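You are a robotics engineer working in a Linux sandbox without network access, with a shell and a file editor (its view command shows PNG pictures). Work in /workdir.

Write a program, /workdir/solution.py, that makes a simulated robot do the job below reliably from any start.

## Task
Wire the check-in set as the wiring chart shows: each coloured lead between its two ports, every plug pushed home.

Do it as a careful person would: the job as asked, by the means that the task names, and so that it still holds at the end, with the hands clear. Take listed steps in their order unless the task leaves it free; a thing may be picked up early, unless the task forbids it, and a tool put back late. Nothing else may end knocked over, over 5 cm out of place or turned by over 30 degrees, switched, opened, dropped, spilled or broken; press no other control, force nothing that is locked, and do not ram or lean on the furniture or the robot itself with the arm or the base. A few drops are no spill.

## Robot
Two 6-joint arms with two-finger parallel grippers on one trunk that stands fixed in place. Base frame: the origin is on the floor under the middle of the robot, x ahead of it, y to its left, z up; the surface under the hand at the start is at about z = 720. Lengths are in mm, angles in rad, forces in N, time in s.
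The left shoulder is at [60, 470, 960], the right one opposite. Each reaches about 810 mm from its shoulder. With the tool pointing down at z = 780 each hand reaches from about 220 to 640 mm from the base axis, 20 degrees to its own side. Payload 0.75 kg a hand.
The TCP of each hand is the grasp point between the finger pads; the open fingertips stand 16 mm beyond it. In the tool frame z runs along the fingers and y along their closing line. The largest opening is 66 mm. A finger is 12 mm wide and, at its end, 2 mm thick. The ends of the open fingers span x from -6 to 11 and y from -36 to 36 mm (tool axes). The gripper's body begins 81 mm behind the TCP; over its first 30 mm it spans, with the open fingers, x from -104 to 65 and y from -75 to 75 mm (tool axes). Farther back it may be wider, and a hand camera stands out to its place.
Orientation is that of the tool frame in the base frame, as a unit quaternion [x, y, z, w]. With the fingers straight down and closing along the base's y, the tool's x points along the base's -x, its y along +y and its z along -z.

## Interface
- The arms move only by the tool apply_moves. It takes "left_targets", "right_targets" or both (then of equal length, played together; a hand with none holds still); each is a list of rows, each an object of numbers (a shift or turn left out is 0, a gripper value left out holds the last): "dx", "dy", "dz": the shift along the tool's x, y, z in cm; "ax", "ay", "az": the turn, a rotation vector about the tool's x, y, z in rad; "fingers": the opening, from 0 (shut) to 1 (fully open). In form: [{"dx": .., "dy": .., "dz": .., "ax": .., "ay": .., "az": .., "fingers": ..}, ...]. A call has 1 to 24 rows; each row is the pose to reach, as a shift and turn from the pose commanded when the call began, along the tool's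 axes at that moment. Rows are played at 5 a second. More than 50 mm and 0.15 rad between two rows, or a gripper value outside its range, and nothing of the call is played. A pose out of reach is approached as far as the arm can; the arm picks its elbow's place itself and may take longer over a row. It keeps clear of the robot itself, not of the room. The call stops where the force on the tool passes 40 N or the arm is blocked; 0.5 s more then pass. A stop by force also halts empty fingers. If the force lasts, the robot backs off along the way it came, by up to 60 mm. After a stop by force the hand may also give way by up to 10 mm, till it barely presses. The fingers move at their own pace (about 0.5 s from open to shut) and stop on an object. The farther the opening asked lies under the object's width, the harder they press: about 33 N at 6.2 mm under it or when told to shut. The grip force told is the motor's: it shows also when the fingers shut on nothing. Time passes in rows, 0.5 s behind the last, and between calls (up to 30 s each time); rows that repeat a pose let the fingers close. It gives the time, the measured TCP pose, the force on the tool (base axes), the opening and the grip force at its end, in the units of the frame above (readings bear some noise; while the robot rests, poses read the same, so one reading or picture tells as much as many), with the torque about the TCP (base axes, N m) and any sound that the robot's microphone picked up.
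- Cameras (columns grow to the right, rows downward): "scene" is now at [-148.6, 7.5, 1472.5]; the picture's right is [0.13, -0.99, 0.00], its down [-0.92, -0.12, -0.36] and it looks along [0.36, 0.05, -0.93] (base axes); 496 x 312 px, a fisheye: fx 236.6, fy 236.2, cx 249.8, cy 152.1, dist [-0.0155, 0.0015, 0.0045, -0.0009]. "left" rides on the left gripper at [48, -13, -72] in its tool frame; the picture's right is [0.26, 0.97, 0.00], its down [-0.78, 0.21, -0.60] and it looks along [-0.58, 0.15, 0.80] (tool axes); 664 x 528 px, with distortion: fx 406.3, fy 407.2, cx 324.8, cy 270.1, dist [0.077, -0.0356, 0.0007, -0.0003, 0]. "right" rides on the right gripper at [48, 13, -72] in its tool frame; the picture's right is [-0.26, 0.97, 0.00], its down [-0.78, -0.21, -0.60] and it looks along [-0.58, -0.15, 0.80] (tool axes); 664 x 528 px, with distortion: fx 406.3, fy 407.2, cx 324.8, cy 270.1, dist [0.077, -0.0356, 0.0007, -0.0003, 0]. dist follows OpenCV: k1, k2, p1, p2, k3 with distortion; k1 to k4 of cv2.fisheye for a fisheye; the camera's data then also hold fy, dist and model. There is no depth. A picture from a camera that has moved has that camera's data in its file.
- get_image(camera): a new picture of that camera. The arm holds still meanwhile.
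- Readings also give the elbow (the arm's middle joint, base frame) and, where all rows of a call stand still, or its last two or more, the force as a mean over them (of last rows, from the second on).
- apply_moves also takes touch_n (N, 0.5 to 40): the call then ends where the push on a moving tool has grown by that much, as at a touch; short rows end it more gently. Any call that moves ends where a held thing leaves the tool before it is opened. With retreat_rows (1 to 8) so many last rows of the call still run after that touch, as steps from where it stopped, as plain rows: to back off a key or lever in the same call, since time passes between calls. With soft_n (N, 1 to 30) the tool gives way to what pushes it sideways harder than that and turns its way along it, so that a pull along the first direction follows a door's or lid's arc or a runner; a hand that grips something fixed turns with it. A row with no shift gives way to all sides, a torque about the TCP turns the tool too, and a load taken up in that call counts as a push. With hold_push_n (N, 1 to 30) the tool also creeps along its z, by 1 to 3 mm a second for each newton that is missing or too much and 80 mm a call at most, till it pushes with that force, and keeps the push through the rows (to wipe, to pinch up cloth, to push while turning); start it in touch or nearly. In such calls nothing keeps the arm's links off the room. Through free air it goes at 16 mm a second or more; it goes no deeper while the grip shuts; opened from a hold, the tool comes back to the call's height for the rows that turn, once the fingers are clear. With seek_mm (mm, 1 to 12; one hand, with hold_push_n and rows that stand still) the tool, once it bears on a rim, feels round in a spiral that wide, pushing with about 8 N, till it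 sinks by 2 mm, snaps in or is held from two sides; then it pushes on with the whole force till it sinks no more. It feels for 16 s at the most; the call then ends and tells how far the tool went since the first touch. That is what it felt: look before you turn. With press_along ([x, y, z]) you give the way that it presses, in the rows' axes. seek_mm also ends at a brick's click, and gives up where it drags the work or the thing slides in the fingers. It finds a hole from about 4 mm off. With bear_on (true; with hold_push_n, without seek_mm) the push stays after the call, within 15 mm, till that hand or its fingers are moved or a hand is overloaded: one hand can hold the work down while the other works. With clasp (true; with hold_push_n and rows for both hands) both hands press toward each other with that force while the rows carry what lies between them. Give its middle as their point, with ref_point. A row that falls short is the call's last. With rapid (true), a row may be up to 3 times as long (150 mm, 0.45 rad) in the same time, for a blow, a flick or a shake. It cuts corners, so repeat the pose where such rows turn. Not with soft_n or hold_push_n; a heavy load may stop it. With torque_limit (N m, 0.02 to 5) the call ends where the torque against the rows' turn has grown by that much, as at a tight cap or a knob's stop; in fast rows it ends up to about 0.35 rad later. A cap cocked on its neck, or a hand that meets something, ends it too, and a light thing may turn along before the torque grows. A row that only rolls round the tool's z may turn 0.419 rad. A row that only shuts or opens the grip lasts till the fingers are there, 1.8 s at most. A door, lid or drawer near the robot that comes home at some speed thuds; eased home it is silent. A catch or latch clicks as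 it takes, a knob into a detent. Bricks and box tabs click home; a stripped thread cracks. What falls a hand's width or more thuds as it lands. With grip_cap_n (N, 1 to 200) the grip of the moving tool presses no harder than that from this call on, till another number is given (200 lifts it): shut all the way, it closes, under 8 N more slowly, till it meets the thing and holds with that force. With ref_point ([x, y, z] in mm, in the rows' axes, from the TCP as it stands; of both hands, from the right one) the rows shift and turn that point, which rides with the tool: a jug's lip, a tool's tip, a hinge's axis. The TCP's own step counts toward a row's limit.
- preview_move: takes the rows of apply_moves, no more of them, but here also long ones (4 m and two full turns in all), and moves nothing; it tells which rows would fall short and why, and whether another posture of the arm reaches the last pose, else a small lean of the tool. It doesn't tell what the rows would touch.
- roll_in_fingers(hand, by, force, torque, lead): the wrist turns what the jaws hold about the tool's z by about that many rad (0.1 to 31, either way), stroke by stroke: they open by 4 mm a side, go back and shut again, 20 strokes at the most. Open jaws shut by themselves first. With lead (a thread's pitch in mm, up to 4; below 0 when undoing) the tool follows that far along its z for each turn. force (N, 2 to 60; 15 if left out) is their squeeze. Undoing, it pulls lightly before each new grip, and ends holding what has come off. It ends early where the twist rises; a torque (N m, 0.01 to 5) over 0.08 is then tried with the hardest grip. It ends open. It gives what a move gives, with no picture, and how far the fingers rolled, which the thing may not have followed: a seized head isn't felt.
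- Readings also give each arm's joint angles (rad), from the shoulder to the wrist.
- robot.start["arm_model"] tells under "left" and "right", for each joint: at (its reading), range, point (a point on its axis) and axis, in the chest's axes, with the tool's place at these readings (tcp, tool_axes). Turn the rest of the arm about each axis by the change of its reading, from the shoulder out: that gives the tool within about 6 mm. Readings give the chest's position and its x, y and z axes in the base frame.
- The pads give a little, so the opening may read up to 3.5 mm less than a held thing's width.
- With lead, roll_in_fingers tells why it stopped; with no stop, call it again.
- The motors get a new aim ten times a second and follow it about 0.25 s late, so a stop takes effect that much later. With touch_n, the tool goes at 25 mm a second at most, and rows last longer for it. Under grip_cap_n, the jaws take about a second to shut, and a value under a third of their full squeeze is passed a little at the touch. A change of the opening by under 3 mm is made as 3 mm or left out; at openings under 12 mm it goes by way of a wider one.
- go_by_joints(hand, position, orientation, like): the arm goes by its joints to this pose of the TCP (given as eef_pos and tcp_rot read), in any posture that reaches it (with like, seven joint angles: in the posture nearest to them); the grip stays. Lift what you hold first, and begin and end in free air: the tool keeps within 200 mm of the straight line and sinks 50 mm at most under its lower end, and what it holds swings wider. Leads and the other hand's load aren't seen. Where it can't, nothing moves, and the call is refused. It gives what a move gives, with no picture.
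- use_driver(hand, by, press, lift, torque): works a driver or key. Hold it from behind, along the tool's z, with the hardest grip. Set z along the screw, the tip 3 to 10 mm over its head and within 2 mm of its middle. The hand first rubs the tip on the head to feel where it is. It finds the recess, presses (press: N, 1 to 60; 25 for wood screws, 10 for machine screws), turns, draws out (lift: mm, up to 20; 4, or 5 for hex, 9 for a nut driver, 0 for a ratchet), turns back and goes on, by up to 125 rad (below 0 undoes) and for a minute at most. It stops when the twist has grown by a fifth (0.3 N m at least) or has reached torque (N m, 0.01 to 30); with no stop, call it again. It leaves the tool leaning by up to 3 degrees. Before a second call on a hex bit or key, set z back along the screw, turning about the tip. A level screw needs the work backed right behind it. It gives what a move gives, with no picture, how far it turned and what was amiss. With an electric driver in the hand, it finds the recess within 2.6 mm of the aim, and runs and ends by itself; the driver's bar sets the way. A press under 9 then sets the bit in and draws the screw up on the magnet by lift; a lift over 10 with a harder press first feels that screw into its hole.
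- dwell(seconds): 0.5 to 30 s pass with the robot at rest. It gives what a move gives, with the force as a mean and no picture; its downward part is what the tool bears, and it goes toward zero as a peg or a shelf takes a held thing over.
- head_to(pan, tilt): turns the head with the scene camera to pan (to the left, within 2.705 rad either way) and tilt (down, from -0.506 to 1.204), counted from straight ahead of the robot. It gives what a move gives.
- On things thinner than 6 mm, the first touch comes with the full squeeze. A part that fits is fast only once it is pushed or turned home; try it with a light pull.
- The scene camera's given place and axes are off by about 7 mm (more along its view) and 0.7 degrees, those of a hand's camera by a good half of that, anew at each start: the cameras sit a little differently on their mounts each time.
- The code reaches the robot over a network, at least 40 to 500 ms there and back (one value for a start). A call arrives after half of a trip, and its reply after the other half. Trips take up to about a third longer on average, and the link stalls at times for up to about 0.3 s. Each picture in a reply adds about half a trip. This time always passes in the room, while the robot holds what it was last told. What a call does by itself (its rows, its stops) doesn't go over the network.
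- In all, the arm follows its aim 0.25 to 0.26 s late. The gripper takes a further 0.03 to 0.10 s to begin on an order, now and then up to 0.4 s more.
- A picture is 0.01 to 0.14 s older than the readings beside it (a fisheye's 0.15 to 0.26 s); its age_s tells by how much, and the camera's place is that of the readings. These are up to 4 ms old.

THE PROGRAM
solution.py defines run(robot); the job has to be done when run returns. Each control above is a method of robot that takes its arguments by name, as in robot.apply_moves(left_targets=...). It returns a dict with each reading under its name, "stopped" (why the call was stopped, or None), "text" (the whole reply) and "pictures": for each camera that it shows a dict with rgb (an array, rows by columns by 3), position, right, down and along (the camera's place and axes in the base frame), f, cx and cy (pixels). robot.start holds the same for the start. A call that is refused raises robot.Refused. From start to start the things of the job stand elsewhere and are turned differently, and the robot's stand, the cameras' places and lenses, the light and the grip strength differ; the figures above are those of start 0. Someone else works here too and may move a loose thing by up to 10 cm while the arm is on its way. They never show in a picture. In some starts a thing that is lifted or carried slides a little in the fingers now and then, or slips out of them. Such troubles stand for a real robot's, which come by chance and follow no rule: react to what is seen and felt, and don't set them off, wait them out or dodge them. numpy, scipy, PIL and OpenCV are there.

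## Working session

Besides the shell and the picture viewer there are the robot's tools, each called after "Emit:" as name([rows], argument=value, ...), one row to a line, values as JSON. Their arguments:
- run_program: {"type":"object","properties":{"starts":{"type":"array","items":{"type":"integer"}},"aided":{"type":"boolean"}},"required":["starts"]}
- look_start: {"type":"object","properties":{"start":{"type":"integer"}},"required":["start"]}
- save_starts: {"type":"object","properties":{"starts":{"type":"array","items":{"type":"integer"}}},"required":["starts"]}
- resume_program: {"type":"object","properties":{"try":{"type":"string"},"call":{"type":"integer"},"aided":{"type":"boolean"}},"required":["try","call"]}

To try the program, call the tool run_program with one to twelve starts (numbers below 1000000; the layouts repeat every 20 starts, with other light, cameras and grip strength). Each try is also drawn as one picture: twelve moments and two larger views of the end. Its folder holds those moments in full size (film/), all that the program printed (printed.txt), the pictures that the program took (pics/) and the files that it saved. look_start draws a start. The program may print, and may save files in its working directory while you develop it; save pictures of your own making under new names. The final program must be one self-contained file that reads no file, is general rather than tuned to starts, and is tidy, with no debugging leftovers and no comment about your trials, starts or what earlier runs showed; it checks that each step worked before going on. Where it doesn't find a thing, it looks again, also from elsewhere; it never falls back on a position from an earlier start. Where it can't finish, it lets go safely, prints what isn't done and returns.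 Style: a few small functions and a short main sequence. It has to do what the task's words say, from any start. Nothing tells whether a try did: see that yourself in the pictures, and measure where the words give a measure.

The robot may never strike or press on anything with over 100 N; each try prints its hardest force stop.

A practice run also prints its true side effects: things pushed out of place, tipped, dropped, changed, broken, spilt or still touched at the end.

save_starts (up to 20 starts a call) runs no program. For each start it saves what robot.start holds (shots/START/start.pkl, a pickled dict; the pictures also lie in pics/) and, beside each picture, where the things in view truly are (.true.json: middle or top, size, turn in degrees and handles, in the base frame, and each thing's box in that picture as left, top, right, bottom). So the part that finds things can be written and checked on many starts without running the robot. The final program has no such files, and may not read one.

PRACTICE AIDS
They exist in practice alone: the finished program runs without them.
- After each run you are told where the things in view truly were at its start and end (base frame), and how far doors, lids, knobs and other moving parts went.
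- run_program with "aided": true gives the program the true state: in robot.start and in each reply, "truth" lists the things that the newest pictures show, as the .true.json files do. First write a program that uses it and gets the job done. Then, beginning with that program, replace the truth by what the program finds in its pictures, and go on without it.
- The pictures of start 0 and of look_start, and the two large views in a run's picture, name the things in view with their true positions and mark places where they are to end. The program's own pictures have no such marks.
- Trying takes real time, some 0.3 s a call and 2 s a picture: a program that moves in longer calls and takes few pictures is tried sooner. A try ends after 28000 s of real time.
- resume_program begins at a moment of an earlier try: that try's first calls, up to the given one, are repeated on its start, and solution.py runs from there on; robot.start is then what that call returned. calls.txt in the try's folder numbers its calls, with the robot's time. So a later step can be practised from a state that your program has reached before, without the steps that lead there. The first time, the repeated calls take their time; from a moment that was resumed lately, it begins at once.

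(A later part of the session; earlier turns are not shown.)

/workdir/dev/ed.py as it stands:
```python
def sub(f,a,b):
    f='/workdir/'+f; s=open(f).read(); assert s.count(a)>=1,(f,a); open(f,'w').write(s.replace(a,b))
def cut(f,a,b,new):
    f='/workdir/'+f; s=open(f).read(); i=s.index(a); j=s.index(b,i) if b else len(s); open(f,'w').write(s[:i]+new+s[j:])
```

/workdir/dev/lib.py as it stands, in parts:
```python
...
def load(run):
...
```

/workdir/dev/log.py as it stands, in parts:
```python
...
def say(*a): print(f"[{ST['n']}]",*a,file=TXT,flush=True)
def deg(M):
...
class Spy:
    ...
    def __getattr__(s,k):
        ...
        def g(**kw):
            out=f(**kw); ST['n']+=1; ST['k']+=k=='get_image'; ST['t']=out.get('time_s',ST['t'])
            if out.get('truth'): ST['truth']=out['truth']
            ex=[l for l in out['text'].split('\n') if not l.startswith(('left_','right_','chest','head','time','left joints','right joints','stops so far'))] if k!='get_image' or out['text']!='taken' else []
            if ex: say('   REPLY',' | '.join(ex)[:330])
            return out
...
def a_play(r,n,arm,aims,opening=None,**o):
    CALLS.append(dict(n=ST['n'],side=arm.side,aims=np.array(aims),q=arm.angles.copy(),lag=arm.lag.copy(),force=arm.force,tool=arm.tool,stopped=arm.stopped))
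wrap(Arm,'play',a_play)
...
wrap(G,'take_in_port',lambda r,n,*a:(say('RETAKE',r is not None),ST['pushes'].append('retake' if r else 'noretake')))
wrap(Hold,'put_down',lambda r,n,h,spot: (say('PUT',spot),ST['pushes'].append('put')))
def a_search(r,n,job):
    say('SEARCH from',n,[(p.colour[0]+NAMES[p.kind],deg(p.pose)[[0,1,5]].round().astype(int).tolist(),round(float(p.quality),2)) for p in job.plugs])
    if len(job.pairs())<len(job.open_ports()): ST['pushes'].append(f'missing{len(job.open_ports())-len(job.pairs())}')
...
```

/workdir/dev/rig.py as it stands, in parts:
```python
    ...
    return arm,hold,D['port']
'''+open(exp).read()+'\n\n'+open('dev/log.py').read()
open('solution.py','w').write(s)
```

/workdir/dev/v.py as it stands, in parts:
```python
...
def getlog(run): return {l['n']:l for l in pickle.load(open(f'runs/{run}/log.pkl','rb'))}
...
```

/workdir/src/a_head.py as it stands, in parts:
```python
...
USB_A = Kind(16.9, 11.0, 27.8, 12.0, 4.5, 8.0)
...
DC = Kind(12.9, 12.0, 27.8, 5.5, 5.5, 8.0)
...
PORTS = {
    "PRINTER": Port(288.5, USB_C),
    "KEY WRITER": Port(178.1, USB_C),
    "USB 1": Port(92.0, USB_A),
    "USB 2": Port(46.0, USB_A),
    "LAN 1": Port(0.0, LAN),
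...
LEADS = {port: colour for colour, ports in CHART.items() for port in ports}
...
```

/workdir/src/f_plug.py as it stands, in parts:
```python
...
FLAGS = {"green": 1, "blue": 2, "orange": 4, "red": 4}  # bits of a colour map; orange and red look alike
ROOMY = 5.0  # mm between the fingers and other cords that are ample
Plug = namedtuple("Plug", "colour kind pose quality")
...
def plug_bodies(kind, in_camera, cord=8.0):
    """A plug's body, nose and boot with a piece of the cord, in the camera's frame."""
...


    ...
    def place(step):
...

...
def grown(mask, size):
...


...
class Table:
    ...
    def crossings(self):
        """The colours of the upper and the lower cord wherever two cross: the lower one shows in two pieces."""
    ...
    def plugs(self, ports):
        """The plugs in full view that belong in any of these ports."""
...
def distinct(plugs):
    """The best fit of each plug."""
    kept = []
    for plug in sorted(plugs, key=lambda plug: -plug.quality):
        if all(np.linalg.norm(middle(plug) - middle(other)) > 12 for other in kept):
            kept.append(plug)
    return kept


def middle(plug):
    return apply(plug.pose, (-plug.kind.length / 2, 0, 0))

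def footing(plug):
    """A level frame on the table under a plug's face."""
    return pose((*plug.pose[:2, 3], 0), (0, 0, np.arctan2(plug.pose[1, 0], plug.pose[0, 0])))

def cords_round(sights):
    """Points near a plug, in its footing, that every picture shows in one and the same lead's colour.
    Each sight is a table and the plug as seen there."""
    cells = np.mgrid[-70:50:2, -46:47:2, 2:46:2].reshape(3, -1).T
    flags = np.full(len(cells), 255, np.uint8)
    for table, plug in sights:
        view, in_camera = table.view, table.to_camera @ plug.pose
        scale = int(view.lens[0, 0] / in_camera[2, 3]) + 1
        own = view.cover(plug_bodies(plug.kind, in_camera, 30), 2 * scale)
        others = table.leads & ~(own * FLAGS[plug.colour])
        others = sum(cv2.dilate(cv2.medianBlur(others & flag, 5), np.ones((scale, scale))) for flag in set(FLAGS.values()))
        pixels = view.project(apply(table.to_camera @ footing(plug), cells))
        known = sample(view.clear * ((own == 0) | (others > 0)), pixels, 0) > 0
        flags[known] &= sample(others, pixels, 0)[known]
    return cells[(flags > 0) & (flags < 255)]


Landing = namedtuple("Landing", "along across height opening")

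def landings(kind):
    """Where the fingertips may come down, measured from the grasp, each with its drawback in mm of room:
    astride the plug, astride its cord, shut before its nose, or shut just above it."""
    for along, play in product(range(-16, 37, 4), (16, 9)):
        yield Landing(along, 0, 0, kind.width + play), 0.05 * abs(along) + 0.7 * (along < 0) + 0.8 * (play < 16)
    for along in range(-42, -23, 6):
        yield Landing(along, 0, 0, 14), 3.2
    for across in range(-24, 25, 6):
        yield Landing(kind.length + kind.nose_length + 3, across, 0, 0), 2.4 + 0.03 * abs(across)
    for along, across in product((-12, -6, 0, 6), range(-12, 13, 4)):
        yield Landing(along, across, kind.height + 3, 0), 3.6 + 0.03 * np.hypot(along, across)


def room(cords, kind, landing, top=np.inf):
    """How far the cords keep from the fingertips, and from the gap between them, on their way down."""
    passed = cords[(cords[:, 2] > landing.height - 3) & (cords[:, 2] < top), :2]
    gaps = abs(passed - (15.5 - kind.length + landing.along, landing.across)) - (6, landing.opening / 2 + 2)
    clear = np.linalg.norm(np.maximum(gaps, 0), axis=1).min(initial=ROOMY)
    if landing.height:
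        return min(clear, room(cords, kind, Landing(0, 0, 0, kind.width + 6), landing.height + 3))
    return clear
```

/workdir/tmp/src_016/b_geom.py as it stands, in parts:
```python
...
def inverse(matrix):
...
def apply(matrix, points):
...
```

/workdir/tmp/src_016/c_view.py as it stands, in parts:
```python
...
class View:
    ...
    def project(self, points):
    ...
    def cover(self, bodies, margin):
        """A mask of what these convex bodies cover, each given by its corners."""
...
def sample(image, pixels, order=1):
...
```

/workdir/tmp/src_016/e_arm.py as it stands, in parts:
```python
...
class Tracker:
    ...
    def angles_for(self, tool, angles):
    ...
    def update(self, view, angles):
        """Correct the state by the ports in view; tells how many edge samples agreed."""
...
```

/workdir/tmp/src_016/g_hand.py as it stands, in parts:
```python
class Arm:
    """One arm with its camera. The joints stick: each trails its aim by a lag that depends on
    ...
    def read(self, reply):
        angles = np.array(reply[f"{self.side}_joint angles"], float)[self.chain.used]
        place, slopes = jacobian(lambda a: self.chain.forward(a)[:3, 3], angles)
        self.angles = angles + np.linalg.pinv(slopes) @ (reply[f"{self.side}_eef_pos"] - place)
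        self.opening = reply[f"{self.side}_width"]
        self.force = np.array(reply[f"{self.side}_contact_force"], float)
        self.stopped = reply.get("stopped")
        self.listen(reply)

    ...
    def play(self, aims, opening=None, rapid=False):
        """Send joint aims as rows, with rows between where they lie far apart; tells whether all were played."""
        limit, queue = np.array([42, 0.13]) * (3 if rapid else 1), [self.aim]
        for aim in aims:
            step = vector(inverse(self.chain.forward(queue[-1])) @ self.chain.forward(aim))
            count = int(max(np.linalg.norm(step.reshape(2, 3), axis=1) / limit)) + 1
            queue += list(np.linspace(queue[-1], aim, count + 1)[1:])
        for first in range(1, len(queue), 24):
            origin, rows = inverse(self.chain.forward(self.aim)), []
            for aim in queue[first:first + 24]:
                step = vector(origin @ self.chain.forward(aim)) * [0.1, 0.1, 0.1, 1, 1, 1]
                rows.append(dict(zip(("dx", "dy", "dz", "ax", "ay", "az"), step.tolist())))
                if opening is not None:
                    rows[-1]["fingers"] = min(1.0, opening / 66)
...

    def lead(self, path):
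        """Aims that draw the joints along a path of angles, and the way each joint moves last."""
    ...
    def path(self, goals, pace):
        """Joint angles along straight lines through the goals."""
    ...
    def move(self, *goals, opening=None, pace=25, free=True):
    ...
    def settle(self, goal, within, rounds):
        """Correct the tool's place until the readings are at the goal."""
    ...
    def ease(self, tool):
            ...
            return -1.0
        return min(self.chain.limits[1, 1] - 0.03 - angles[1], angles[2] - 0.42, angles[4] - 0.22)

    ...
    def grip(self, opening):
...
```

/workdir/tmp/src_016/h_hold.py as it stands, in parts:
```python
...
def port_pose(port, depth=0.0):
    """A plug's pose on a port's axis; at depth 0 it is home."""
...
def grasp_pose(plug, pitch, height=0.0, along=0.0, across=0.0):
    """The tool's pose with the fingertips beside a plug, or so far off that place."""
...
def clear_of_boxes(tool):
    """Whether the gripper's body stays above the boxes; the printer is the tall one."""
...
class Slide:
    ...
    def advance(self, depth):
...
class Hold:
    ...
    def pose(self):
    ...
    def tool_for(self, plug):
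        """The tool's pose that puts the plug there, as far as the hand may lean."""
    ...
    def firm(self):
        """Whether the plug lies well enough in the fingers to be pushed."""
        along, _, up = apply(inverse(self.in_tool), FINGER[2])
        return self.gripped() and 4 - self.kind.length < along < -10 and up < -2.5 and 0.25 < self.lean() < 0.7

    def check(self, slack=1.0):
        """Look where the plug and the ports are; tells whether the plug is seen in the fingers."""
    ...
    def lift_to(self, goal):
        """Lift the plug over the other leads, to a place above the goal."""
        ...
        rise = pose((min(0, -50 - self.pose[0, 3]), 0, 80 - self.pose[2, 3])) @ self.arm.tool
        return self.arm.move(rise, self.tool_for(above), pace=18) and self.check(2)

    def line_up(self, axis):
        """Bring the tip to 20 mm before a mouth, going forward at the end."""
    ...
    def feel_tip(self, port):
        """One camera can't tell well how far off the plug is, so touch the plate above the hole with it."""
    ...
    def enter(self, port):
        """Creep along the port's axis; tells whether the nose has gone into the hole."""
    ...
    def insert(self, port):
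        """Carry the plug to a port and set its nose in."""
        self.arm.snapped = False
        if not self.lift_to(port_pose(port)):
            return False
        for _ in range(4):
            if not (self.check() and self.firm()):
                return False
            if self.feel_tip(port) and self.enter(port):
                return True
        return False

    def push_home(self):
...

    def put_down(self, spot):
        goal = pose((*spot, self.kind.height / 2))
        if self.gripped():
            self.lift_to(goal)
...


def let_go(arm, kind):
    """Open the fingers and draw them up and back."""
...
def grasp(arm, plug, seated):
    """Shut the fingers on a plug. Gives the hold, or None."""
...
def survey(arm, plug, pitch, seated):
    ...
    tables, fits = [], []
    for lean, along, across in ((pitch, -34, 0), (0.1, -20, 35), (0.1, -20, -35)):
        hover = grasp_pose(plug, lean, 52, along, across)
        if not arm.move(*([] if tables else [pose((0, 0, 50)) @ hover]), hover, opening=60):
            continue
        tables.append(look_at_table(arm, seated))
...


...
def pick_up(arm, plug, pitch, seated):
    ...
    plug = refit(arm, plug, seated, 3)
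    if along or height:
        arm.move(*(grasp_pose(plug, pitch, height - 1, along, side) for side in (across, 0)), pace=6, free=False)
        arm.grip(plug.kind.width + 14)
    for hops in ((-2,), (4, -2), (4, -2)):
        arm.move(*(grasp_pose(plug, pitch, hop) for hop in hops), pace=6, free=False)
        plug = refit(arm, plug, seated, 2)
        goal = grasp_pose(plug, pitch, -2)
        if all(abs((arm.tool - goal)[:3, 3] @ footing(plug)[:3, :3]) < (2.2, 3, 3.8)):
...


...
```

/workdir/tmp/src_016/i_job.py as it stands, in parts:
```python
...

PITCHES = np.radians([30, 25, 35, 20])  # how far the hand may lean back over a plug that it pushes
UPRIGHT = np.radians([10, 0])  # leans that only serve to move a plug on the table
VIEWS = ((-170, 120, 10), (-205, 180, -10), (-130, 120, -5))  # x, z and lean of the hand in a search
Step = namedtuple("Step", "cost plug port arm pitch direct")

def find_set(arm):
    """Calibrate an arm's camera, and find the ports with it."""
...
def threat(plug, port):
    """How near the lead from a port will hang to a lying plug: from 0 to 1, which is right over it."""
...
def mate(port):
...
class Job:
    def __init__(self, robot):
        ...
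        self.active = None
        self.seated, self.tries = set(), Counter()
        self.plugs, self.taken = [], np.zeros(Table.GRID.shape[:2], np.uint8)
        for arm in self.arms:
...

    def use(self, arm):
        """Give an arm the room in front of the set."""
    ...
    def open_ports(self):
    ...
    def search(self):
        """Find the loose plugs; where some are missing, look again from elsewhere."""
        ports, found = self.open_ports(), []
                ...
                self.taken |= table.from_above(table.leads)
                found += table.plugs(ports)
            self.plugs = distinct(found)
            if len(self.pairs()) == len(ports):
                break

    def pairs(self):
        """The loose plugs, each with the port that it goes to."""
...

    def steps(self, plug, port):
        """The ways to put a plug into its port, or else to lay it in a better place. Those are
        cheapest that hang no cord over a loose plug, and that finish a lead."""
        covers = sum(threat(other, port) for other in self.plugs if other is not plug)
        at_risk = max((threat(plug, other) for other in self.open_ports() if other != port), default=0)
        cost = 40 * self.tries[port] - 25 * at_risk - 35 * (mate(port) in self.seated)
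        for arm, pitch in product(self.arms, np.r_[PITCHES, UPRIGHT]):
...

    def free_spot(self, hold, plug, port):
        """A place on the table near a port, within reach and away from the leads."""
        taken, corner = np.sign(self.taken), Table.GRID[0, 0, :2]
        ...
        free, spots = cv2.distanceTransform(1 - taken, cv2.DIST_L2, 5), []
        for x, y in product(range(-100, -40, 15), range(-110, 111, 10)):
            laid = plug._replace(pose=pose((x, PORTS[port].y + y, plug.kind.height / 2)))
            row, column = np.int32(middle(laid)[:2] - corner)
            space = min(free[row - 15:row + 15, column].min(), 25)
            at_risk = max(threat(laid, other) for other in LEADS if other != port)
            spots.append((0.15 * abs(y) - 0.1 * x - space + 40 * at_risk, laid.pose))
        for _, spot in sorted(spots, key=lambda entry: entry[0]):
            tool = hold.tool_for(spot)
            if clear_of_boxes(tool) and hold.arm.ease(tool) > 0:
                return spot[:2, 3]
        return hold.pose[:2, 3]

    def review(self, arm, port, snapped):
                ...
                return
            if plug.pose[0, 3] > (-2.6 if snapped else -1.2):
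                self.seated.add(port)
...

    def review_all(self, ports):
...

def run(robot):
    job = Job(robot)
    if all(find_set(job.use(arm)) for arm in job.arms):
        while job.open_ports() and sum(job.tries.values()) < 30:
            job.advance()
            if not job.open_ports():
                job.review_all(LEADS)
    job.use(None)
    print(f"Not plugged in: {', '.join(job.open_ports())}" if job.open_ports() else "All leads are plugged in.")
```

View /workdir/tmp/a.png

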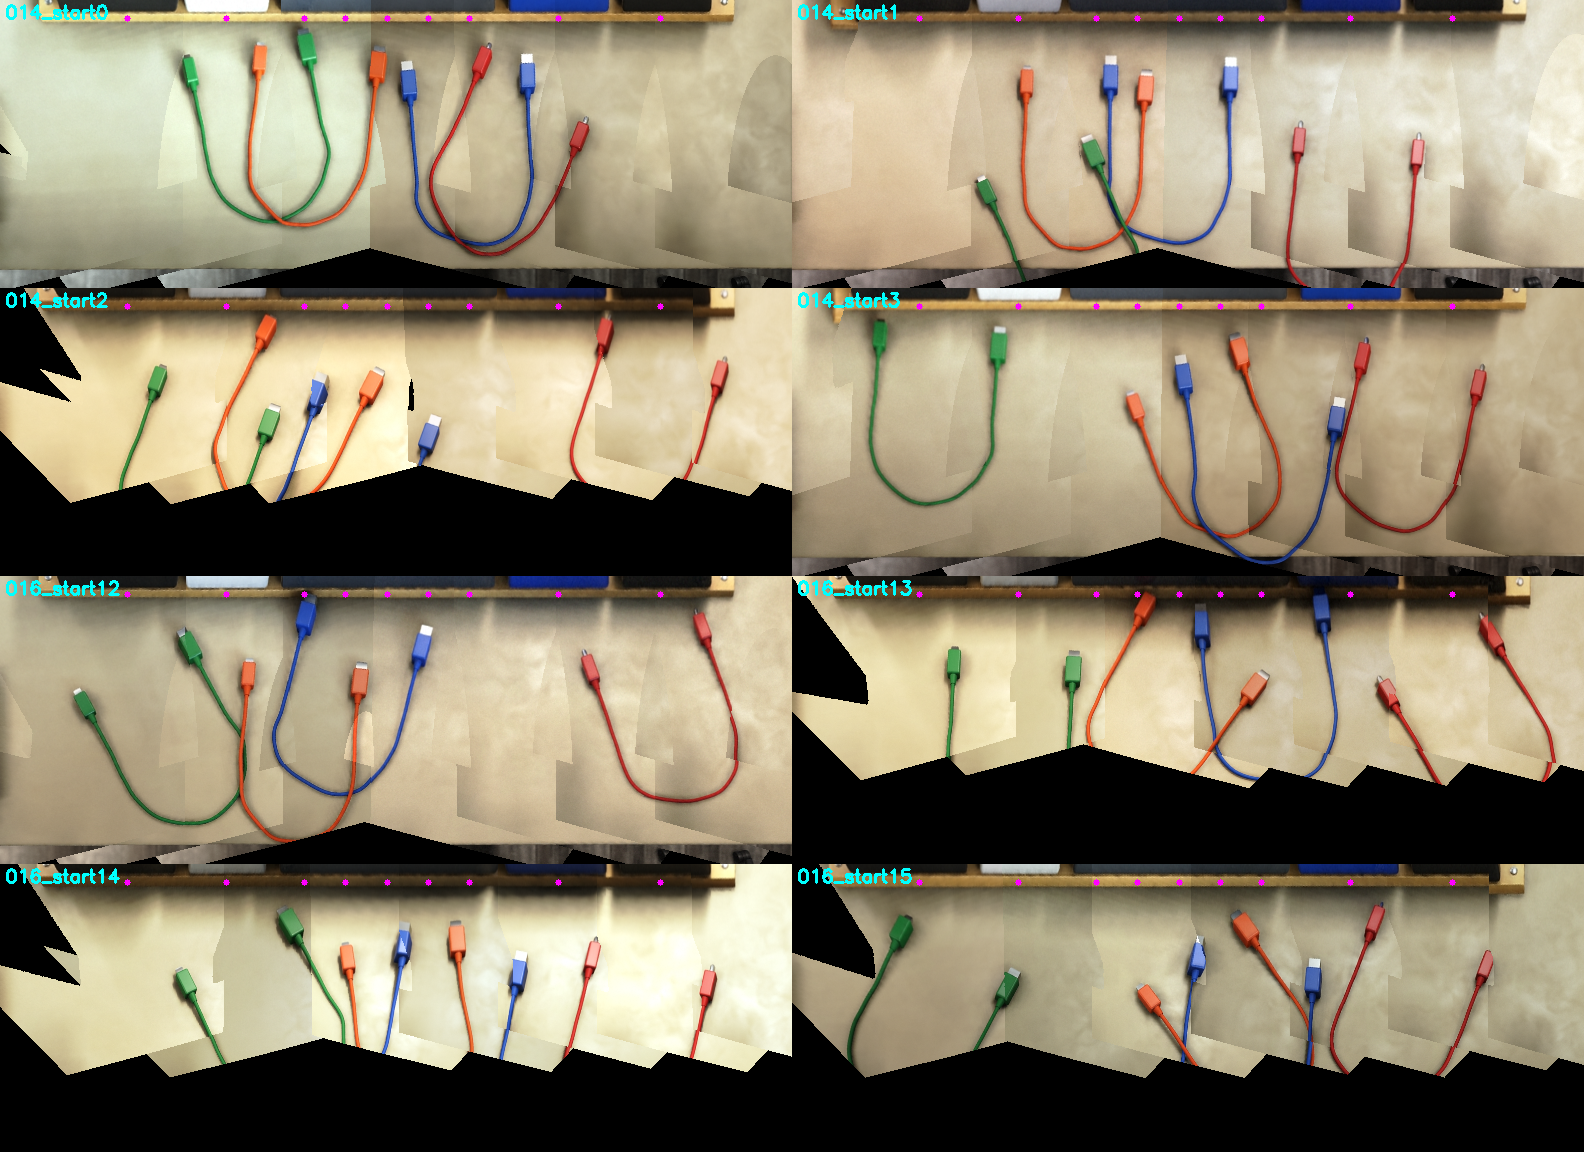

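```bash
cd /workdir && python3 - <<'EOF'
import sys; sys.path.insert(0,'dev')
from ed import *
# arm
sub('src/g_hand.py','''        self.stopped = reply.get("stopped")
''','''        self.stopped = bool(reply.get("stopped")) or "out of reach" in reply["text"]
''')
sub('src/g_hand.py','''        self.force = np.array(reply[f"{self.side}_contact_force"], float)
''','')
sub('src/g_hand.py','''            count = int(max(np.linalg.norm(step.reshape(2, 3), axis=1) / limit)) + 1
''','''            count = int(max(*np.linalg.norm(step.reshape(2, 3), axis=1) / limit, abs(aim - queue[-1]).max() / swing)) + 1
''')
sub('src/g_hand.py','''        limit, queue = np.array([42, 0.13]) * (3 if rapid else 1), [self.aim]
''','''        *limit, swing = np.array([42, 0.13, 0.25]) * (3 if rapid else 1)  # mm and rad of the tool, rad of a joint
        queue = [self.aim]
''')
sub('src/g_hand.py','angles[2] - 0.42, angles[4] - 0.22)','angles[2] - 0.42, 1.9 - abs(angles[3]), angles[4] - 0.22)')
sub('dev/log.py','force=arm.force,','force=ST.get("force"),')
sub('dev/log.py',"            if out.get('truth')","            ST['force']=[out.get(s+'_contact_force') for s in ('left','right')]\n            if out.get('truth')")
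# cords
cut('src/f_plug.py','''    flags = np.full(len(cells), 255, np.uint8)''','''Landing = ''','''    flags, witnesses = np.full(len(cells), 255, np.uint8), 0
    for table, plug in sights:
        view, in_camera = table.view, table.to_camera @ plug.pose
        scale = int(view.lens[0, 0] / in_camera[2, 3]) + 1
        own = view.cover(plug_bodies(plug.kind, in_camera, 30), 2 * scale)
        others = table.leads & ~(own * FLAGS[plug.colour])
        others = sum(grown(cv2.medianBlur(others & flag, 7), scale) for flag in set(FLAGS.values()))
        pixels = view.project(apply(table.to_camera @ footing(plug), cells))
        known = sample(view.clear * ((own == 0) | (others > 0)), pixels, 0) > 0
        flags[known] &= sample(others, pixels, 0)[known]
        witnesses = witnesses + known
    return cells[(flags > 0) & (witnesses >= min(2, len(sights)))]


''')
sub('src/f_plug.py','''def middle(plug):
    return apply(plug.pose, (-plug.kind.length / 2, 0, 0))

''','''def middle(plug):
    return apply(plug.pose, (-plug.kind.length / 2, 0, 0))


''')
cut('src/f_plug.py','def room(cords',None,'''def gap(cords, kind, landing, slide=0.0):
    """How far these cords keep from the fingertips and the space between them, which slide so far back."""
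    middle_x = 15.5 - kind.length + landing.along - slide / 2
    gaps = abs(cords[:, :2] - (middle_x, landing.across)) - (6 + abs(slide) / 2, landing.opening / 2 + 2)
    return np.linalg.norm(np.maximum(gaps, 0), axis=1).min(initial=ROOMY)


def room(cords, kind, landing):
    """How far the cords keep from the fingertips on their way down, and then along the table to the grasp."""
    heights, opened = cords[:, 2], Landing(landing.along, 0, 0, kind.width + 6)
    return min(gap(cords[heights > landing.height - 3], kind, landing),
               gap(cords[heights < landing.height + 5], kind, opened, landing.along))
''')
sub('src/f_plug.py','yield Landing(along, across, kind.height + 3, 0)','yield Landing(along, across, kind.height + 1, 0)')
# hold
sub('src/h_hold.py','''    for lean, along, across in ((pitch, -34, 0), (0.1, -20, 35), (0.1, -20, -35)):
        hover = grasp_pose(plug, lean, 52, along, across)
        if not arm.move(*([] if tables else [pose((0, 0, 50)) @ hover]), hover, opening=60):
''','''    arm.move(grasp_pose(plug, min(pitch, 0.2), 100, -40), opening=66)
    for lean, along, across in ((pitch, -34, 0), (0.1, -14, 30), (0.1, -14, -30)):
        if not arm.move(grasp_pose(plug, lean, 52, along, across), opening=66):
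''')
cut('src/h_hold.py','''    if along or height:
''','''    for hops in''','''    if along or height:
        goal = grasp_pose(plug, pitch, height + 2, along)
        arm.move(grasp_pose(plug, pitch, height + 2, along, across), goal, pace=6, free=False)
        arm.grip(plug.kind.width + 16)
        arm.settle(goal, 2, 2)
        arm.move(grasp_pose(plug, pitch, 2), pace=6, free=False)
''')
sub('src/h_hold.py','''        return self.arm.move(rise, self.tool_for(above), pace=18) and self.check(2)
''','''        self.arm.move(rise, self.tool_for(above), pace=18)
        self.check(2)
''')
sub('src/h_hold.py','''        if not self.lift_to(port_pose(port)):
            return False
        for _ in range(4):
            if not (self.check() and self.firm()):
                return False
            if self.feel_tip(port) and self.enter(port):
                return True
        return False
''','''        self.lift_to(port_pose(port))
        return any(self.firm() and self.feel_tip(port) and self.enter(port) for _ in range(4))
''')
# job
sub('src/i_job.py','''        self.seated, self.tries = set(), Counter()
''','''        self.seated, self.tries, self.over = set(), Counter(), Counter()
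''')
sub('src/i_job.py','''        """Find the loose plugs; where some are missing, look again from elsewhere."""''','''        """Find the loose plugs, and which lead lies over which. Where some are missing, look again from elsewhere."""''')
sub('src/i_job.py','''                found += table.plugs(ports)
            self.plugs = distinct(found)
            if len(self.pairs()) == len(ports):
''','''                self.over.update(table.crossings())
                found += table.plugs(ports)
            self.plugs = distinct(found)
            if len(self.pairs()) == len(ports) and (round_ or self.tries):
''')
sub('src/i_job.py','''    def steps(self, plug, port):
        """The ways to put a plug into its port, or else to lay it in a better place. Those are
        cheapest that hang no cord over a loose plug, and that finish a lead."""''','''    def hurdles(self, plug, port):
        """How many loose plugs lie on a plug's way whose cords it would get wound round: its lead's
        other one, and those of leads that lie on top of it."""
        low, high = sorted((middle(plug)[1], PORTS[port].y))
        return sum(other.colour == plug.colour or self.over[other.colour, plug.colour] > self.over[plug.colour, other.colour]
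                   for other in self.plugs if other is not plug and low < middle(other)[1] < high)

    def steps(self, plug, port):
        """The ways to put a plug into its port, or else to lay it in a better place. Those are
        cheapest that tangle nothing, that hang no cord over a loose plug, and that finish a lead."""''')
sub('src/i_job.py','cost = 40 * self.tries[port] - 25 * at_risk','cost = 200 * self.hurdles(plug, port) + 25 * self.tries[port] - 25 * at_risk')
sub('src/i_job.py','(-2.6 if snapped else -1.2)','(-3.2 if snapped else -1.2)')
sub('dev/log.py',"say('SEARCH from',n,","say('OVER',dict(job.over)); say('SEARCH from',n,")
EOF
cat > dev/plan.py <<'EOF'
import sys,re,time; sys.path.insert(0,'dev')
from v import *
from t14 import table
for run in sys.argv[1:]:
    L=getlog(run); k=int(run.split('start')[1])%20
    S=[(int(m[2]),int(m[1])) for m in (re.match(r'\[(\d+)\] SEARCH from (\d+)',l) for l in open(f'runs/{run}/log.txt')) if m]
    a,b=S[0]; ns=[n for n in L if a<n<=b]
    class R: start=pickle.load(open(f'shots/{k}/start.pkl','rb'))
    R.start.setdefault('text','')
    Arm.park=lambda s:None; job=Job(R); found=[]
    for n in ns:
        t=table(run,L,n)[0]; job.over.update(t.crossings()); found+=t.plugs(list(LEADS)); job.arms[L[n]['side']=='right'].tracker.state=L[n]['state']
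    job.plugs=distinct(found); out=[]
    while job.open_ports() and len(out)<14:
        steps=[s for p in job.pairs() for s in job.steps(*p)]
        if not steps: out.append('STUCK'); break
        s=min(steps,key=lambda s:s.cost); job.tries[s.port]+=1; h=job.hurdles(s.plug,s.port); job.plugs=[p for p in job.plugs if p is not s.plug]
        out.append(f"{s.plug.colour[0]}{middle(s.plug)[1]:.0f}{'>' if s.direct else '~'}{PORTS[s.port].y:.0f}{'!'*h}({s.cost:.0f})")
        if s.direct: job.seated.add(s.port)
        else: job.plugs.append(s.plug._replace(pose=pose((-55,PORTS[s.port].y,6))))
    print(k,[f'{a[0]}>{b[0]}' for a,b in job.over],*out)
EOF
python3 dev/plan.py 014_start{0,1,2,3} 016_start{4,5,6,7,8,9,10,11,12,13,14,15}
```

```text
0 ['o>g', 'r>b'] r-214>-304(-13) r-106>-92(-47) g89>92(-12) g219>288(-47) b-155>-190(-12) b-24>-46(-47) o142>178(-12) o11>46(-46)
1 ['g>o', 'b>o'] b-56>-190(-29) b76>-46(-61) g214>288(-20) g95>92(-55) r-133>-92(-12) r-264~-304(-21) o38>46(-12) o170>178(-47) r-304~-304(2) r-304~-304(27) r-304~-304(52) r-304~-304(77) r-304~-304(102) r-304~-304(127)
2 [] b-46>-190(-27) b78>-46(-54) g132>92(-16) g255>288(-41) r-242>-92(-12) r-369~-304(-22) o18>46(-12) o135>178(-46) r-304~-304(2) r-304~-304(27) r-304~-304(52) r-304~-304(77) r-304~-304(102) r-304~-304(127)
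3 ['b>o'] g201>92(-19) g333>288(-44) o49~178(-13) r-204>-92(7) r-332~-304(-23) b-175>-190(-11) b-5~-46(2) r-304~-304(2) o178>178(13) b-46~-46(27) r-304~-304(27) b-46~-46(52) r-304~-304(52) b-46~-46(77)
4 ['o>b'] r-196>-92(-33) r-328~-304(-23) o-46>46(-15) o85~178(-17) g191>92(-24) g323>288(-46) o178>178(-22) b-21>-46(-12) b-140>-190(-47) r-304~-304(2) r-304~-304(27) r-304~-304(52) r-304~-304(77) r-304~-304(102)
5 ['g>o', 'o>g', 'o>b'] o35>178(-29) o-84>46(-54) r-221>-92(-17) r-329>-304(-45) g88>92(-12) g223>288(-47) b-34>-46(-12) b-165>-190(-47)
6 [] o128>178(-15) o19>46(-47) g267>92(-20) g400>288(-42) b3>-46(-12) r-340>-304(-6) r-208>-92(-24) b-124>-190(-46)
7 ['b>r', 'b>o'] o73>178(-24) g244>92(-13) b-157>-190(-12) r-245>-304(-3) r-113>-92(-32) b-25~-46(12) b-46~-46(37) b-46~-46(62) b-46~-46(87) b-46~-46(112) o-59>46!(136) b-46>-46(78) STUCK
8 ['b>o'] g255>288(-12) r-331~-304(14) g123~92(15) b-45~-190(25) b87>-46(-24) o42>178(-30) o-83>46(-64) r-200>-92(-29) g92>92(-22) b-190>-190(-22) r-304~-304(2) r-304~-304(27) r-304~-304(52) r-304~-304(77)
9 ['g>o', 'b>r'] o97>46(-35) g198>92(-19) o225>178(-44) r-217>-304(-15) r-86>-92(-28) b-24>-46(-12) b-137>-190(-47) STUCK
10 ['b>o'] g96>92(-13) b-25>-46(-12) o16>178(-6) o-115>46(-58) r-204>-92(-27) b-153>-190(-47) r-331>-304(-40) STUCK
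11 ['r>b'] g97>92(-12) g229>288(-47) o37>46(-12) o163>178(-47) r-121~-92(14) r-243~-304(14) r-92>-92(15) r-304~-304(4) r-304~-304(29) b-53~-46(38) r-304~-304(54) b-186~-190(56) r-304~-304(79) b-184~-190(85)
12 ['o>b'] b-37>-190(-28) g335>288(-12) o155>178(-12) o31>46(-45) b90~-46(-50) g219>92(-47) b-46>-46(-22) r-350>-304(-9) r-226>-92(-42)
13 ['o>b'] o39>178(-29) o-82>46(-60) g118>92(-12) g250>288(-47) b-26>-46(-12) b-159>-190(-45) r-345~-304(12) r-232~-92(14) r-92>-92(13) r-304~-304(4) r-304~-304(29) r-304~-304(54) r-304~-304(79) r-304~-304(104)
14 [] o44>178(-34) o-77>46(-62) g107>92(-12) g224>288(-47) b-17>-46(-12) b-145>-190(-42) r-356~-304(14) r-224>-92(-12) r-227~-304(45) r-304~-304(74) r-304~-304(99) r-304~-304(124) r-304~-304(149) r-304~-304(174)
15 [] g192>92(-23) o34~178(-0) o-74>46(-19) o178>178(-22) r-216>-92(-20) r-340~-304(-21) b-19>-46(-12) b-150>-190(-45) r-304~-304(4) r-304~-304(29) r-304~-304(54) r-304~-304(79) r-304~-304(104) r-304~-304(129)
```

```bash
cd /workdir && cat > dev/t19.py <<'EOF'
import sys,re,time; sys.path.insert(0,'dev')
from v import *
for run in sys.argv[1:]:
    L=getlog(run); k=int(run.split('start')[1])%20
    class R: start=pickle.load(open(f'shots/{k}/start.pkl','rb'))
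    R.start.setdefault('text','')
    arm=Arm(R,'right'); st=[l['state'] for l in L.values() if l['side']=='right']; arm.tracker.state=st[-1].copy(); arm.tracker.state[9:]=0
    print(k,arm.tracker.state[:2].round(),np.degrees(arm.tracker.state[2:9]).round(1))
    for port in ('POWER','DOOR LOCKS','LAN 2'):
        kind=PORTS[port].kind; P=Plug('red',kind,port_pose(port),1)
        print('    ',port[:5],*[arm.tracker.angles_for(grasp_pose(P,np.radians(a)),arm.chain.zero)[[1,3,4]] for a in (15,20,25,30,35)])
EOF
python3 dev/t19.py 016_start{4,7,8,11,13,14}
```

```text
4 [484. -55.] [-0.5  0.   0.4 -0.5 -1.7  0.2 -4.8]
     POWER [ 0.46 -0.16  0.43] [ 0.44 -0.33  0.31] [ 0.43 -0.71  0.21] [ 0.42 -1.44  0.17] [ 0.43 -2.07  0.24]
     DOOR  [ 0.58 -0.23  0.57] [ 0.55 -0.39  0.47] [ 0.54 -0.64  0.4 ] [ 0.53 -0.97  0.36] [ 0.53 -1.34  0.37]
     LAN 2 [ 0.82 -0.22  0.86] [ 0.79 -0.34  0.77] [ 0.77 -0.48  0.7 ] [ 0.76 -0.66  0.65] [ 0.75 -0.85  0.62]
7 [474. -46.] [ 0.4 -0.1 -0.1 -0.1  1.8  0.7  0.7]
     POWER [ 0.46 -0.23  0.41] [ 0.44 -0.41  0.29] [ 0.43 -0.81  0.2 ] [ 0.42 -1.53  0.17] [ 0.43 -2.13  0.24]
     DOOR  [ 0.58 -0.29  0.56] [ 0.56 -0.47  0.46] [ 0.54 -0.71  0.39] [ 0.54 -1.04  0.35] [ 0.54 -1.4   0.36]
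     LAN 2 [ 0.82 -0.28  0.85] [ 0.8  -0.4   0.76] [ 0.78 -0.55  0.69] [ 0.76 -0.72  0.64] [ 0.76 -0.91  0.62]
8 [477. -47.] [ 0.3 -0.1 -0.1 -0.1  1.4  0.2 -0.9]
     POWER [ 0.47 -0.22  0.43] [ 0.45 -0.39  0.31] [ 0.43 -0.77  0.21] [ 0.43 -1.49  0.18] [ 0.43 -2.11  0.25]
     DOOR  [ 0.59 -0.28  0.57] [ 0.56 -0.45  0.48] [ 0.55 -0.7   0.4 ] [ 0.54 -1.02  0.36] [ 0.54 -1.39  0.37]
     LAN 2 [ 0.83 -0.27  0.86] [ 0.8  -0.39  0.77] [ 0.78 -0.54  0.7 ] [ 0.77 -0.71  0.65] [ 0.76 -0.9   0.63]
11 [474. -97.] [ 0.4 -0.   0.2 -0.3  0.8  1.3 -0.2]
     POWER [ 0.43 -0.14  0.36] [ 0.41 -0.28  0.23] [ 0.4  -0.69  0.11] [ 0.39 -1.92  0.09] [ 0.4  -2.54  0.2 ]
     DOOR  [ 0.52 -0.26  0.48] [ 0.5  -0.44  0.37] [ 0.48 -0.75  0.29] [ 0.48 -1.2   0.26] [ 0.48 -1.66  0.29]
     LAN 2 [ 0.72 -0.27  0.72] [ 0.69 -0.41  0.63] [ 0.67 -0.58  0.57] [ 0.66 -0.8   0.52] [ 0.66 -1.03  0.51]
13 [463. -41.] [ 0.8 -0.2 -0.3  0.4  3.1  2.5  3.2]
     POWER [ 0.46 -0.26  0.37] [ 0.43 -0.46  0.26] [ 0.42 -0.88  0.16] [ 0.42 -1.61  0.15] [ 0.42 -2.16  0.22]
     DOOR  [ 0.57 -0.33  0.52] [ 0.55 -0.5   0.43] [ 0.54 -0.75  0.36] [ 0.53 -1.09  0.32] [ 0.53 -1.44  0.34]
     LAN 2 [ 0.82 -0.31  0.81] [ 0.79 -0.43  0.73] [ 0.77 -0.58  0.66] [ 0.76 -0.75  0.61] [ 0.76 -0.94  0.59]
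14 [471. -45.] [ 0.4 -0.1 -0.1  0.   1.7  1.7 -1. ]
     POWER [ 0.46 -0.23  0.39] [ 0.44 -0.42  0.27] [ 0.43 -0.82  0.18] [ 0.42 -1.55  0.15] [ 0.43 -2.13  0.23]
     DOOR  [ 0.58 -0.3   0.54] [ 0.55 -0.47  0.44] [ 0.54 -0.72  0.37] [ 0.53 -1.05  0.34] [ 0.54 -1.41  0.35]
     LAN 2 [ 0.82 -0.28  0.82] [ 0.79 -0.4   0.74] [ 0.77 -0.55  0.67] [ 0.76 -0.72  0.63] [ 0.76 -0.92  0.6 ]
```

```bash
cd /workdir && python3 - <<'EOF'
import sys; sys.path.insert(0,'dev')
from ed import *
sub('src/g_hand.py','angles[4] - 0.22)','angles[4] - 0.16)')
cut('src/i_job.py','    def steps(self','    def free_spot','''    def ways(self, plug, port):
        """Each arm and lean with which a plug can be taken, the best first: those that also reach the port."""
        ways = []
        for arm, pitch in product(self.arms, np.r_[PITCHES, UPRIGHT]):
            grasp = grasp_pose(plug, pitch)
            ease = arm.ease(grasp) if clear_of_boxes(grasp) else -1
            if ease > 0:
                at_port = arm.ease(port_pose(port) @ inverse(plug.pose) @ grasp) if pitch in PITCHES else -1
                merit = min(ease, 0.15) + np.clip(at_port, 0, 0.15) - abs(pitch - PITCHES[0]) / 6
                ways.append(Way(at_port > 0, merit, arm, pitch))
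        return sorted(ways, key=lambda way: way[:2], reverse=True)

    def steps(self, plug, port):
        """What can be done with a plug: put it into its port, or else lay it in a better place. Those steps
        are cheapest that tangle nothing, that hang no cord over a loose plug, and that finish a lead."""
        covers = sum(threat(other, port) for other in self.plugs if other is not plug)
        at_risk = max((threat(plug, other) for other in self.open_ports() if other != port), default=0)
        cost = 200 * self.hurdles(plug, port) + 25 * self.tries[port] - 25 * at_risk - 35 * (mate(port) in self.seated)
        for direct, _, arm, pitch in self.ways(plug, port)[:1]:
            yield Step(cost + (100 * covers if direct else 50 * covers + 15), plug, port, arm, pitch, direct)
            if not self.tries[port]:
                yield Step(cost + 180 - 100 * at_risk, plug, port, arm, pitch, False)

''')
sub('src/i_job.py','Step = namedtuple','Way = namedtuple("Way", "direct merit arm pitch")\nStep = namedtuple')
sub('src/i_job.py','''40 * at_risk, laid.pose))
        for _, spot in sorted(spots, key=lambda entry: entry[0]):
            tool = hold.tool_for(spot)
            if clear_of_boxes(tool) and hold.arm.ease(tool) > 0:
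                return spot[:2, 3]
''','''40 * at_risk, laid))
        for _, laid in sorted(spots, key=lambda entry: entry[0]):
            tool = hold.tool_for(laid.pose)
            if clear_of_boxes(tool) and hold.arm.ease(tool) > 0 and any(way.direct for way in self.ways(laid, port)):
                return laid.pose[:2, 3]
''')
sub('src/i_job.py','"""A place on the table near a port, within reach and away from the leads."""','"""A place on the table away from the leads, from which a plug can be taken straight to its port."""')
sub('dev/plan.py',"(-55,PORTS[s.port].y,6)","(-55,PORTS[s.port].y+20*(s.port=='POWER'),6)")
sub('dev/plan.py',"{'!'*h}({s.cost:.0f})","{'!'*h}:{np.degrees(s.pitch):.0f}({s.cost:.0f})")
EOF
python3 dev/plan.py 014_start{0,1,2,3} 016_start{4,5,6,7,8,9,10,11,12,13,14,15}
```

```text
0 ['o>g', 'r>b'] r-214>-304:20(-3) r-106>-92:30(-35) g219>288:30(0) g89>92:30(-35) o11>46:35(0) o142>178:30(-35) b-155>-190:30(0) b-24>-46:30(-35)
1 ['g>o', 'b>o'] b-56>-190:25(-18) b76>-46:30(-49) g214>288:30(-8) g95>92:35(-43) o38>46:30(0) o170>178:30(-35) r-133>-92:30(0) r-264~-304:0(-20) r-284~-304:10(5) r-284~-304:10(30) r-284~-304:10(55) r-284~-304:10(80) r-284~-304:10(105) r-284~-304:10(130)
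2 [] b-46>-190:30(-15) b78>-46:30(-47) g132>92:30(-4) g255>288:20(-35) o18>46:30(0) o135>178:30(-35) r-242>-92:30(0) r-369>-304:20(-35)
3 ['b>o'] g201>92:35(-11) g333>288:30(-35) o49~178:30(-7) r-332>-304:20(0) r-204>-92:30(-16) b-175>-190:25(0) b-5>-46:30(15) o-67>46:25(0) o178>178:30(-10)
4 ['o>b'] r-196>-92:30(-21) r-328>-304:20(-35) o-46>46:30(-3) o85>178:30(-1) g191>92:30(0) g323>288:25(-35) b-21>-46:30(0) b-140>-190:30(-35)
5 ['g>o', 'o>g', 'o>b'] o35>178:30(-17) o-84>46:30(-42) r-221>-92:30(-5) r-329>-304:20(-35) g88>92:30(0) g223>288:30(-35) b-34>-46:30(0) b-165>-190:30(-35)
6 [] o128>178:30(-3) o19>46:30(-35) g267>92:35(-11) g400>288:35(-35) r-340>-304:20(0) r-208>-92:20(-14) b3>-46:30(0) b-124>-190:30(-35)
7 ['b>r', 'b>o'] o73>178:30(-12) g244>92:30(-2) r-245>-304:20(0) r-113>-92:30(-20) b-157>-190:30(0) b-25>-46:30(34) o-59>46:30(-35) STUCK
8 ['b>o'] g255>288:30(0) r-331~-304:10(15) r-284>-304:20(25) r-200>-92:30(20) b-45>-190:30(-22) b87>-46:30(-48) g123>92:30(-35) o42>178:30(-21) o-83>46:25(-35)
9 ['g>o', 'b>r'] o97>46:30(-23) g198>92:30(-8) o225>178:35(-35) r-217>-304:20(-8) r-86>-92:30(-16) b-24>-46:30(0) b-137>-190:30(-35) STUCK
10 ['b>o'] g213>288:25(-2) g96>92:30(-36) o16>178:30(-5) r-331>-304:20(0) r-204>-92:30(-6) b-153>-190:30(0) b-25>-46:30(-35) o-115>46:30(-35)
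11 ['r>b'] o163>178:30(0) o37>46:30(-35) g97>92:30(0) g229>288:30(-35) r-243~-304:10(15) r-121~-92:10(16) r-92>-92:30(27) r-284~-304:10(5) r-284~-304:10(30) b-53>-46:30(52) r-284~-304:10(55) r-284~-304:10(80) r-284~-304:10(105) r-284~-304:10(130)
12 ['o>b'] b-37>-190:30(-16) g335>288:30(0) o155>178:30(0) o31>46:35(-35) b90~-46:30(-44) g219>92:30(-35) b-46>-46:30(-10) r-350>-304:20(0) r-226>-92:20(-35)
13 ['o>b'] o39>178:30(-17) o-82>46:30(-48) g118>92:30(0) g250>288:30(-35) b-159>-190:20(0) b-26>-46:30(-35) r-232~-92:0(15) r-345~-304:10(15) r-92>-92:30(25) r-284~-304:10(5) r-284~-304:10(30) r-284~-304:10(55) r-284~-304:10(80) r-284~-304:10(105)
14 [] o44>178:30(-22) o-77>46:30(-50) g107>92:30(0) g224>288:30(-35) b-17>-46:30(0) b-145>-190:30(-30) r-356~-304:0(15) r-224>-92:30(0) r-227>-304!:20(246)
15 [] g192>92:35(-12) o34~178:20(4) o-74>46:20(-13) o178>178:30(-10) r-216>-92:30(-8) r-340~-304:0(-20) b-150>-190:20(0) b-19>-46:30(-35) r-284~-304:10(5) r-284~-304:10(30) r-284~-304:10(55) r-284~-304:10(80) r-284~-304:10(105) r-284~-304:10(130)
```

```bash
cd /workdir && cat > dev/t20.py <<'EOF'
import sys,re,time; sys.path.insert(0,'dev')
from v import *
for run in sys.argv[1:]:
    L=getlog(run); k=int(run.split('start')[1])%20
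    class R: start=pickle.load(open(f'shots/{k}/start.pkl','rb'))
    R.start.setdefault('text','')
    arm=Arm(R,'right'); st=[l['state'] for l in L.values() if l['side']=='right']; arm.tracker.state=st[-1].copy(); arm.tracker.state[9:]=0
    print(k,arm.tracker.state[:2].round())
    for yaw in (-20,0,20):
      for x in (-40,-70,-100):
        print(f'{yaw:4d}{x:5d}',*[ '%5.2f,%5.2f |'%tuple(arm.tracker.angles_for(grasp_pose(Plug('red',DC,pose((x,y,6),(0,0,np.radians(yaw))),1),np.radians(20)),arm.chain.zero)[[3,4]]) for y in (-200,-240,-280,-320,-360)])
EOF
python3 dev/t20.py 016_start{11,14}
```

```text
11 [474. -97.]
 -20  -40 -0.75, 0.40 | -0.83, 0.33 | -0.92, 0.27 | -1.01, 0.21 | -1.08, 0.16 |
 -20  -70 -0.84, 0.37 | -0.96, 0.31 | -1.11, 0.24 | -1.28, 0.19 | -1.46, 0.14 |
 -20 -100 -0.93, 0.36 | -1.10, 0.29 | -1.31, 0.23 | -1.57, 0.19 | -1.87, 0.15 |
   0  -40 -0.77, 0.23 | -0.85, 0.16 | -0.91, 0.10 | -0.87, 0.05 | -0.32, 0.02 |
   0  -70 -0.97, 0.20 | -1.16, 0.14 | -1.43, 0.09 | -1.87, 0.04 |  0.33,-0.06 |
   0 -100 -1.19, 0.19 | -1.51, 0.14 | -1.95, 0.11 | -2.48, 0.09 |  0.12,-0.13 |
  20  -40 -0.26, 0.10 |  0.08, 0.06 |  0.64, 0.06 |  0.98, 0.09 |  1.06, 0.13 |
  20  -70 -0.65, 0.05 | -0.19,-0.00 |  1.67, 0.02 |  1.67, 0.07 |  1.52, 0.12 |
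  20 -100 -1.55, 0.04 |  0.35,-0.07 | -0.43,-0.10 |  2.32, 0.10 |  1.99, 0.13 |
14 [471. -45.]
 -20  -40 -0.68, 0.48 | -0.75, 0.41 | -0.84, 0.34 | -0.93, 0.27 | -1.03, 0.21 |
 -20  -70 -0.74, 0.46 | -0.84, 0.38 | -0.96, 0.31 | -1.10, 0.25 | -1.28, 0.20 |
 -20 -100 -0.79, 0.44 | -0.92, 0.37 | -1.08, 0.30 | -1.28, 0.24 | -1.54, 0.19 |
   0  -40 -0.70, 0.31 | -0.78, 0.24 | -0.87, 0.17 | -0.96, 0.11 | -1.00, 0.06 |
   0  -70 -0.82, 0.28 | -0.96, 0.21 | -1.15, 0.15 | -1.42, 0.10 | -1.83, 0.05 |
   0 -100 -0.95, 0.27 | -1.16, 0.20 | -1.45, 0.15 | -1.87, 0.11 | -2.38, 0.09 |
  20  -40 -0.44, 0.17 | -0.36, 0.11 | -0.10, 0.06 |  0.50, 0.04 |  0.96, 0.06 |
  20  -70 -0.67, 0.13 | -0.74, 0.06 | -0.70,-0.00 | -1.32,-0.06 |  1.79, 0.05 |
  20 -100 -1.00, 0.11 | -1.44, 0.05 |  0.66,-0.08 | -0.23,-0.11 | -0.68,-0.15 |
```

```bash
cd /workdir && python3 - <<'EOF'
import sys; sys.path.insert(0,'dev')
from ed import *
sub('src/i_job.py','PITCHES = np.radians([30, 25, 35, 20])','PITCHES = np.radians([30, 25, 35, 20, 16])')
sub('src/i_job.py','UPRIGHT = np.radians([10, 0])','UPRIGHT = np.radians([8, 0])')
sub('src/h_hold.py','0.25 < self.lean() < 0.7','0.18 < self.lean() < 0.7')
sub('src/i_job.py','''        for x, y in product(range(-100, -40, 15), range(-110, 111, 10)):
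            laid = plug._replace(pose=pose((x, PORTS[port].y + y, plug.kind.height / 2)))
''','''        for x, y, yaw in product(range(-105, -40, 15), range(-110, 111, 10), (0, -0.4, 0.4)):
            laid = plug._replace(pose=pose((x, PORTS[port].y + y, plug.kind.height / 2), (0, 0, yaw)))
''')
sub('src/i_job.py','0.15 * abs(y) - 0.1 * x - space','0.15 * abs(y) - 0.1 * x + 10 * abs(yaw) - space')
sub('src/i_job.py','''                return laid.pose[:2, 3]
        return hold.pose[:2, 3]
''','''                return laid.pose
        return plug.pose
''')
sub('src/h_hold.py','''    def put_down(self, spot):
        goal = pose((*spot, self.kind.height / 2))
''','''    def put_down(self, goal):
''')
sub('dev/log.py',"say('PUT',spot)","say('PUT',deg(spot)[[0,1,5]])")
cut('src/i_job.py','def run(robot)',None,'''def run(robot):
    job = Job(robot)
    try:
        if all(find_set(job.use(arm)) for arm in job.arms):
            while job.open_ports() and sum(job.tries.values()) < 30:
                job.advance()
                if not job.open_ports():
                    job.review_all(LEADS)
    except robot.Refused as refusal:
        print(f"Stopped, as a move was refused: {refusal}")
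        let_go(job.active, USB_A)
    job.use(None)
    print(f"Not plugged in: {', '.join(job.open_ports())}" if job.open_ports() else "All leads are plugged in.")
''')
sub('dev/plan.py',"pose((-55,PORTS[s.port].y+20*(s.port=='POWER'),6))","pose((-45,PORTS[s.port].y,6),(0,0,-0.4*(s.port=='POWER')))")
EOF
python3 dev/plan.py 014_start{1,3} 016_start{7,8,11,13,14,15}; python3 dev/build.py dev/log.py
```

```text
1 ['g>o', 'b>o'] b-56>-190:25(-18) b76>-46:30(-49) g214>288:30(-8) g95>92:35(-43) o38>46:30(0) o170>178:30(-35) r-133>-92:30(0) r-264~-304:8(-20) r-299>-304:20(-10)
3 ['b>o'] g201>92:35(-11) g333>288:30(-35) o49~178:30(-7) r-332>-304:16(0) r-204>-92:30(-16) b-175>-190:25(0) b-5>-46:30(15) o-67>46:25(0) o178>178:30(-10)
7 ['b>r', 'b>o'] o73>178:30(-12) g244>92:30(-2) b-157>-190:30(0) r-245>-304:16(0) r-113>-92:30(-20) b-25>-46:30(34) o-59>46:30(-35) STUCK
8 ['b>o'] g255>288:30(0) r-331~-304:8(15) r-299>-304:20(25) r-200>-92:30(20) b-45>-190:30(-22) b87>-46:30(-48) g123>92:30(-35) o42>178:30(-21) o-83>46:25(-35)
11 ['r>b'] g229>288:30(0) g97>92:30(-35) o37>46:30(0) o163>178:30(-35) r-121>-92:16(2) r-243~-304:8(-20) r-299>-304:16(-10) b-53>-46:30(52) b-184>-190!:20(254)
13 ['o>b'] o39>178:30(-17) o-82>46:30(-48) g118>92:30(0) g250>288:30(-35) b-159>-190:20(0) b-26>-46:30(-35) r-345>-304:16(0) r-232~-92:8(-20) r-92>-92:30(-10)
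14 [] o44>178:30(-22) o-77>46:30(-50) g107>92:30(0) g224>288:30(-35) b-17>-46:30(0) b-145>-190:30(-30) r-356~-304:0(15) r-224>-92:30(0) r-227>-304!:16(278)
15 [] g192>92:35(-12) o34~178:20(4) o-74>46:16(-13) o178>178:30(-10) r-216>-92:30(-8) r-340~-304:0(-20) r-299>-304:16(-10) b-150>-190:20(0) b-19>-46:30(-35) STUCK
1418 lines
```

```bash
cd /workdir && python3 - <<'EOF'
import sys; sys.path.insert(0,'dev')
from ed import *
sub('src/f_plug.py','''        if all(np.linalg.norm(middle(plug) - middle(other)) > 12 for other in kept):''','''        if all(np.linalg.norm(middle(plug) - middle(other)) > (24 if other.colour == plug.colour else 12) for other in kept):''')
EOF
python3 dev/plan.py 016_start{11,14}; python3 dev/build.py dev/log.py
```

```text
11 ['r>b'] b-53>-46:30(-1) b-184>-190:20(-35) r-121>-92:16(0) r-243~-304:8(-20) r-299>-304:16(-10) o37>46:30(0) o163>178:30(-35) g97>92:30(0) g229>288:30(-35)
14 [] o44>178:30(-22) o-77>46:30(-50) r-227>-92:30(-0) r-356~-304:0(-20) r-299>-304:16(-10) b-145>-190:30(0) b-17>-46:30(-35) g107>92:30(0) g224>288:30(-35)
1418 lines
```

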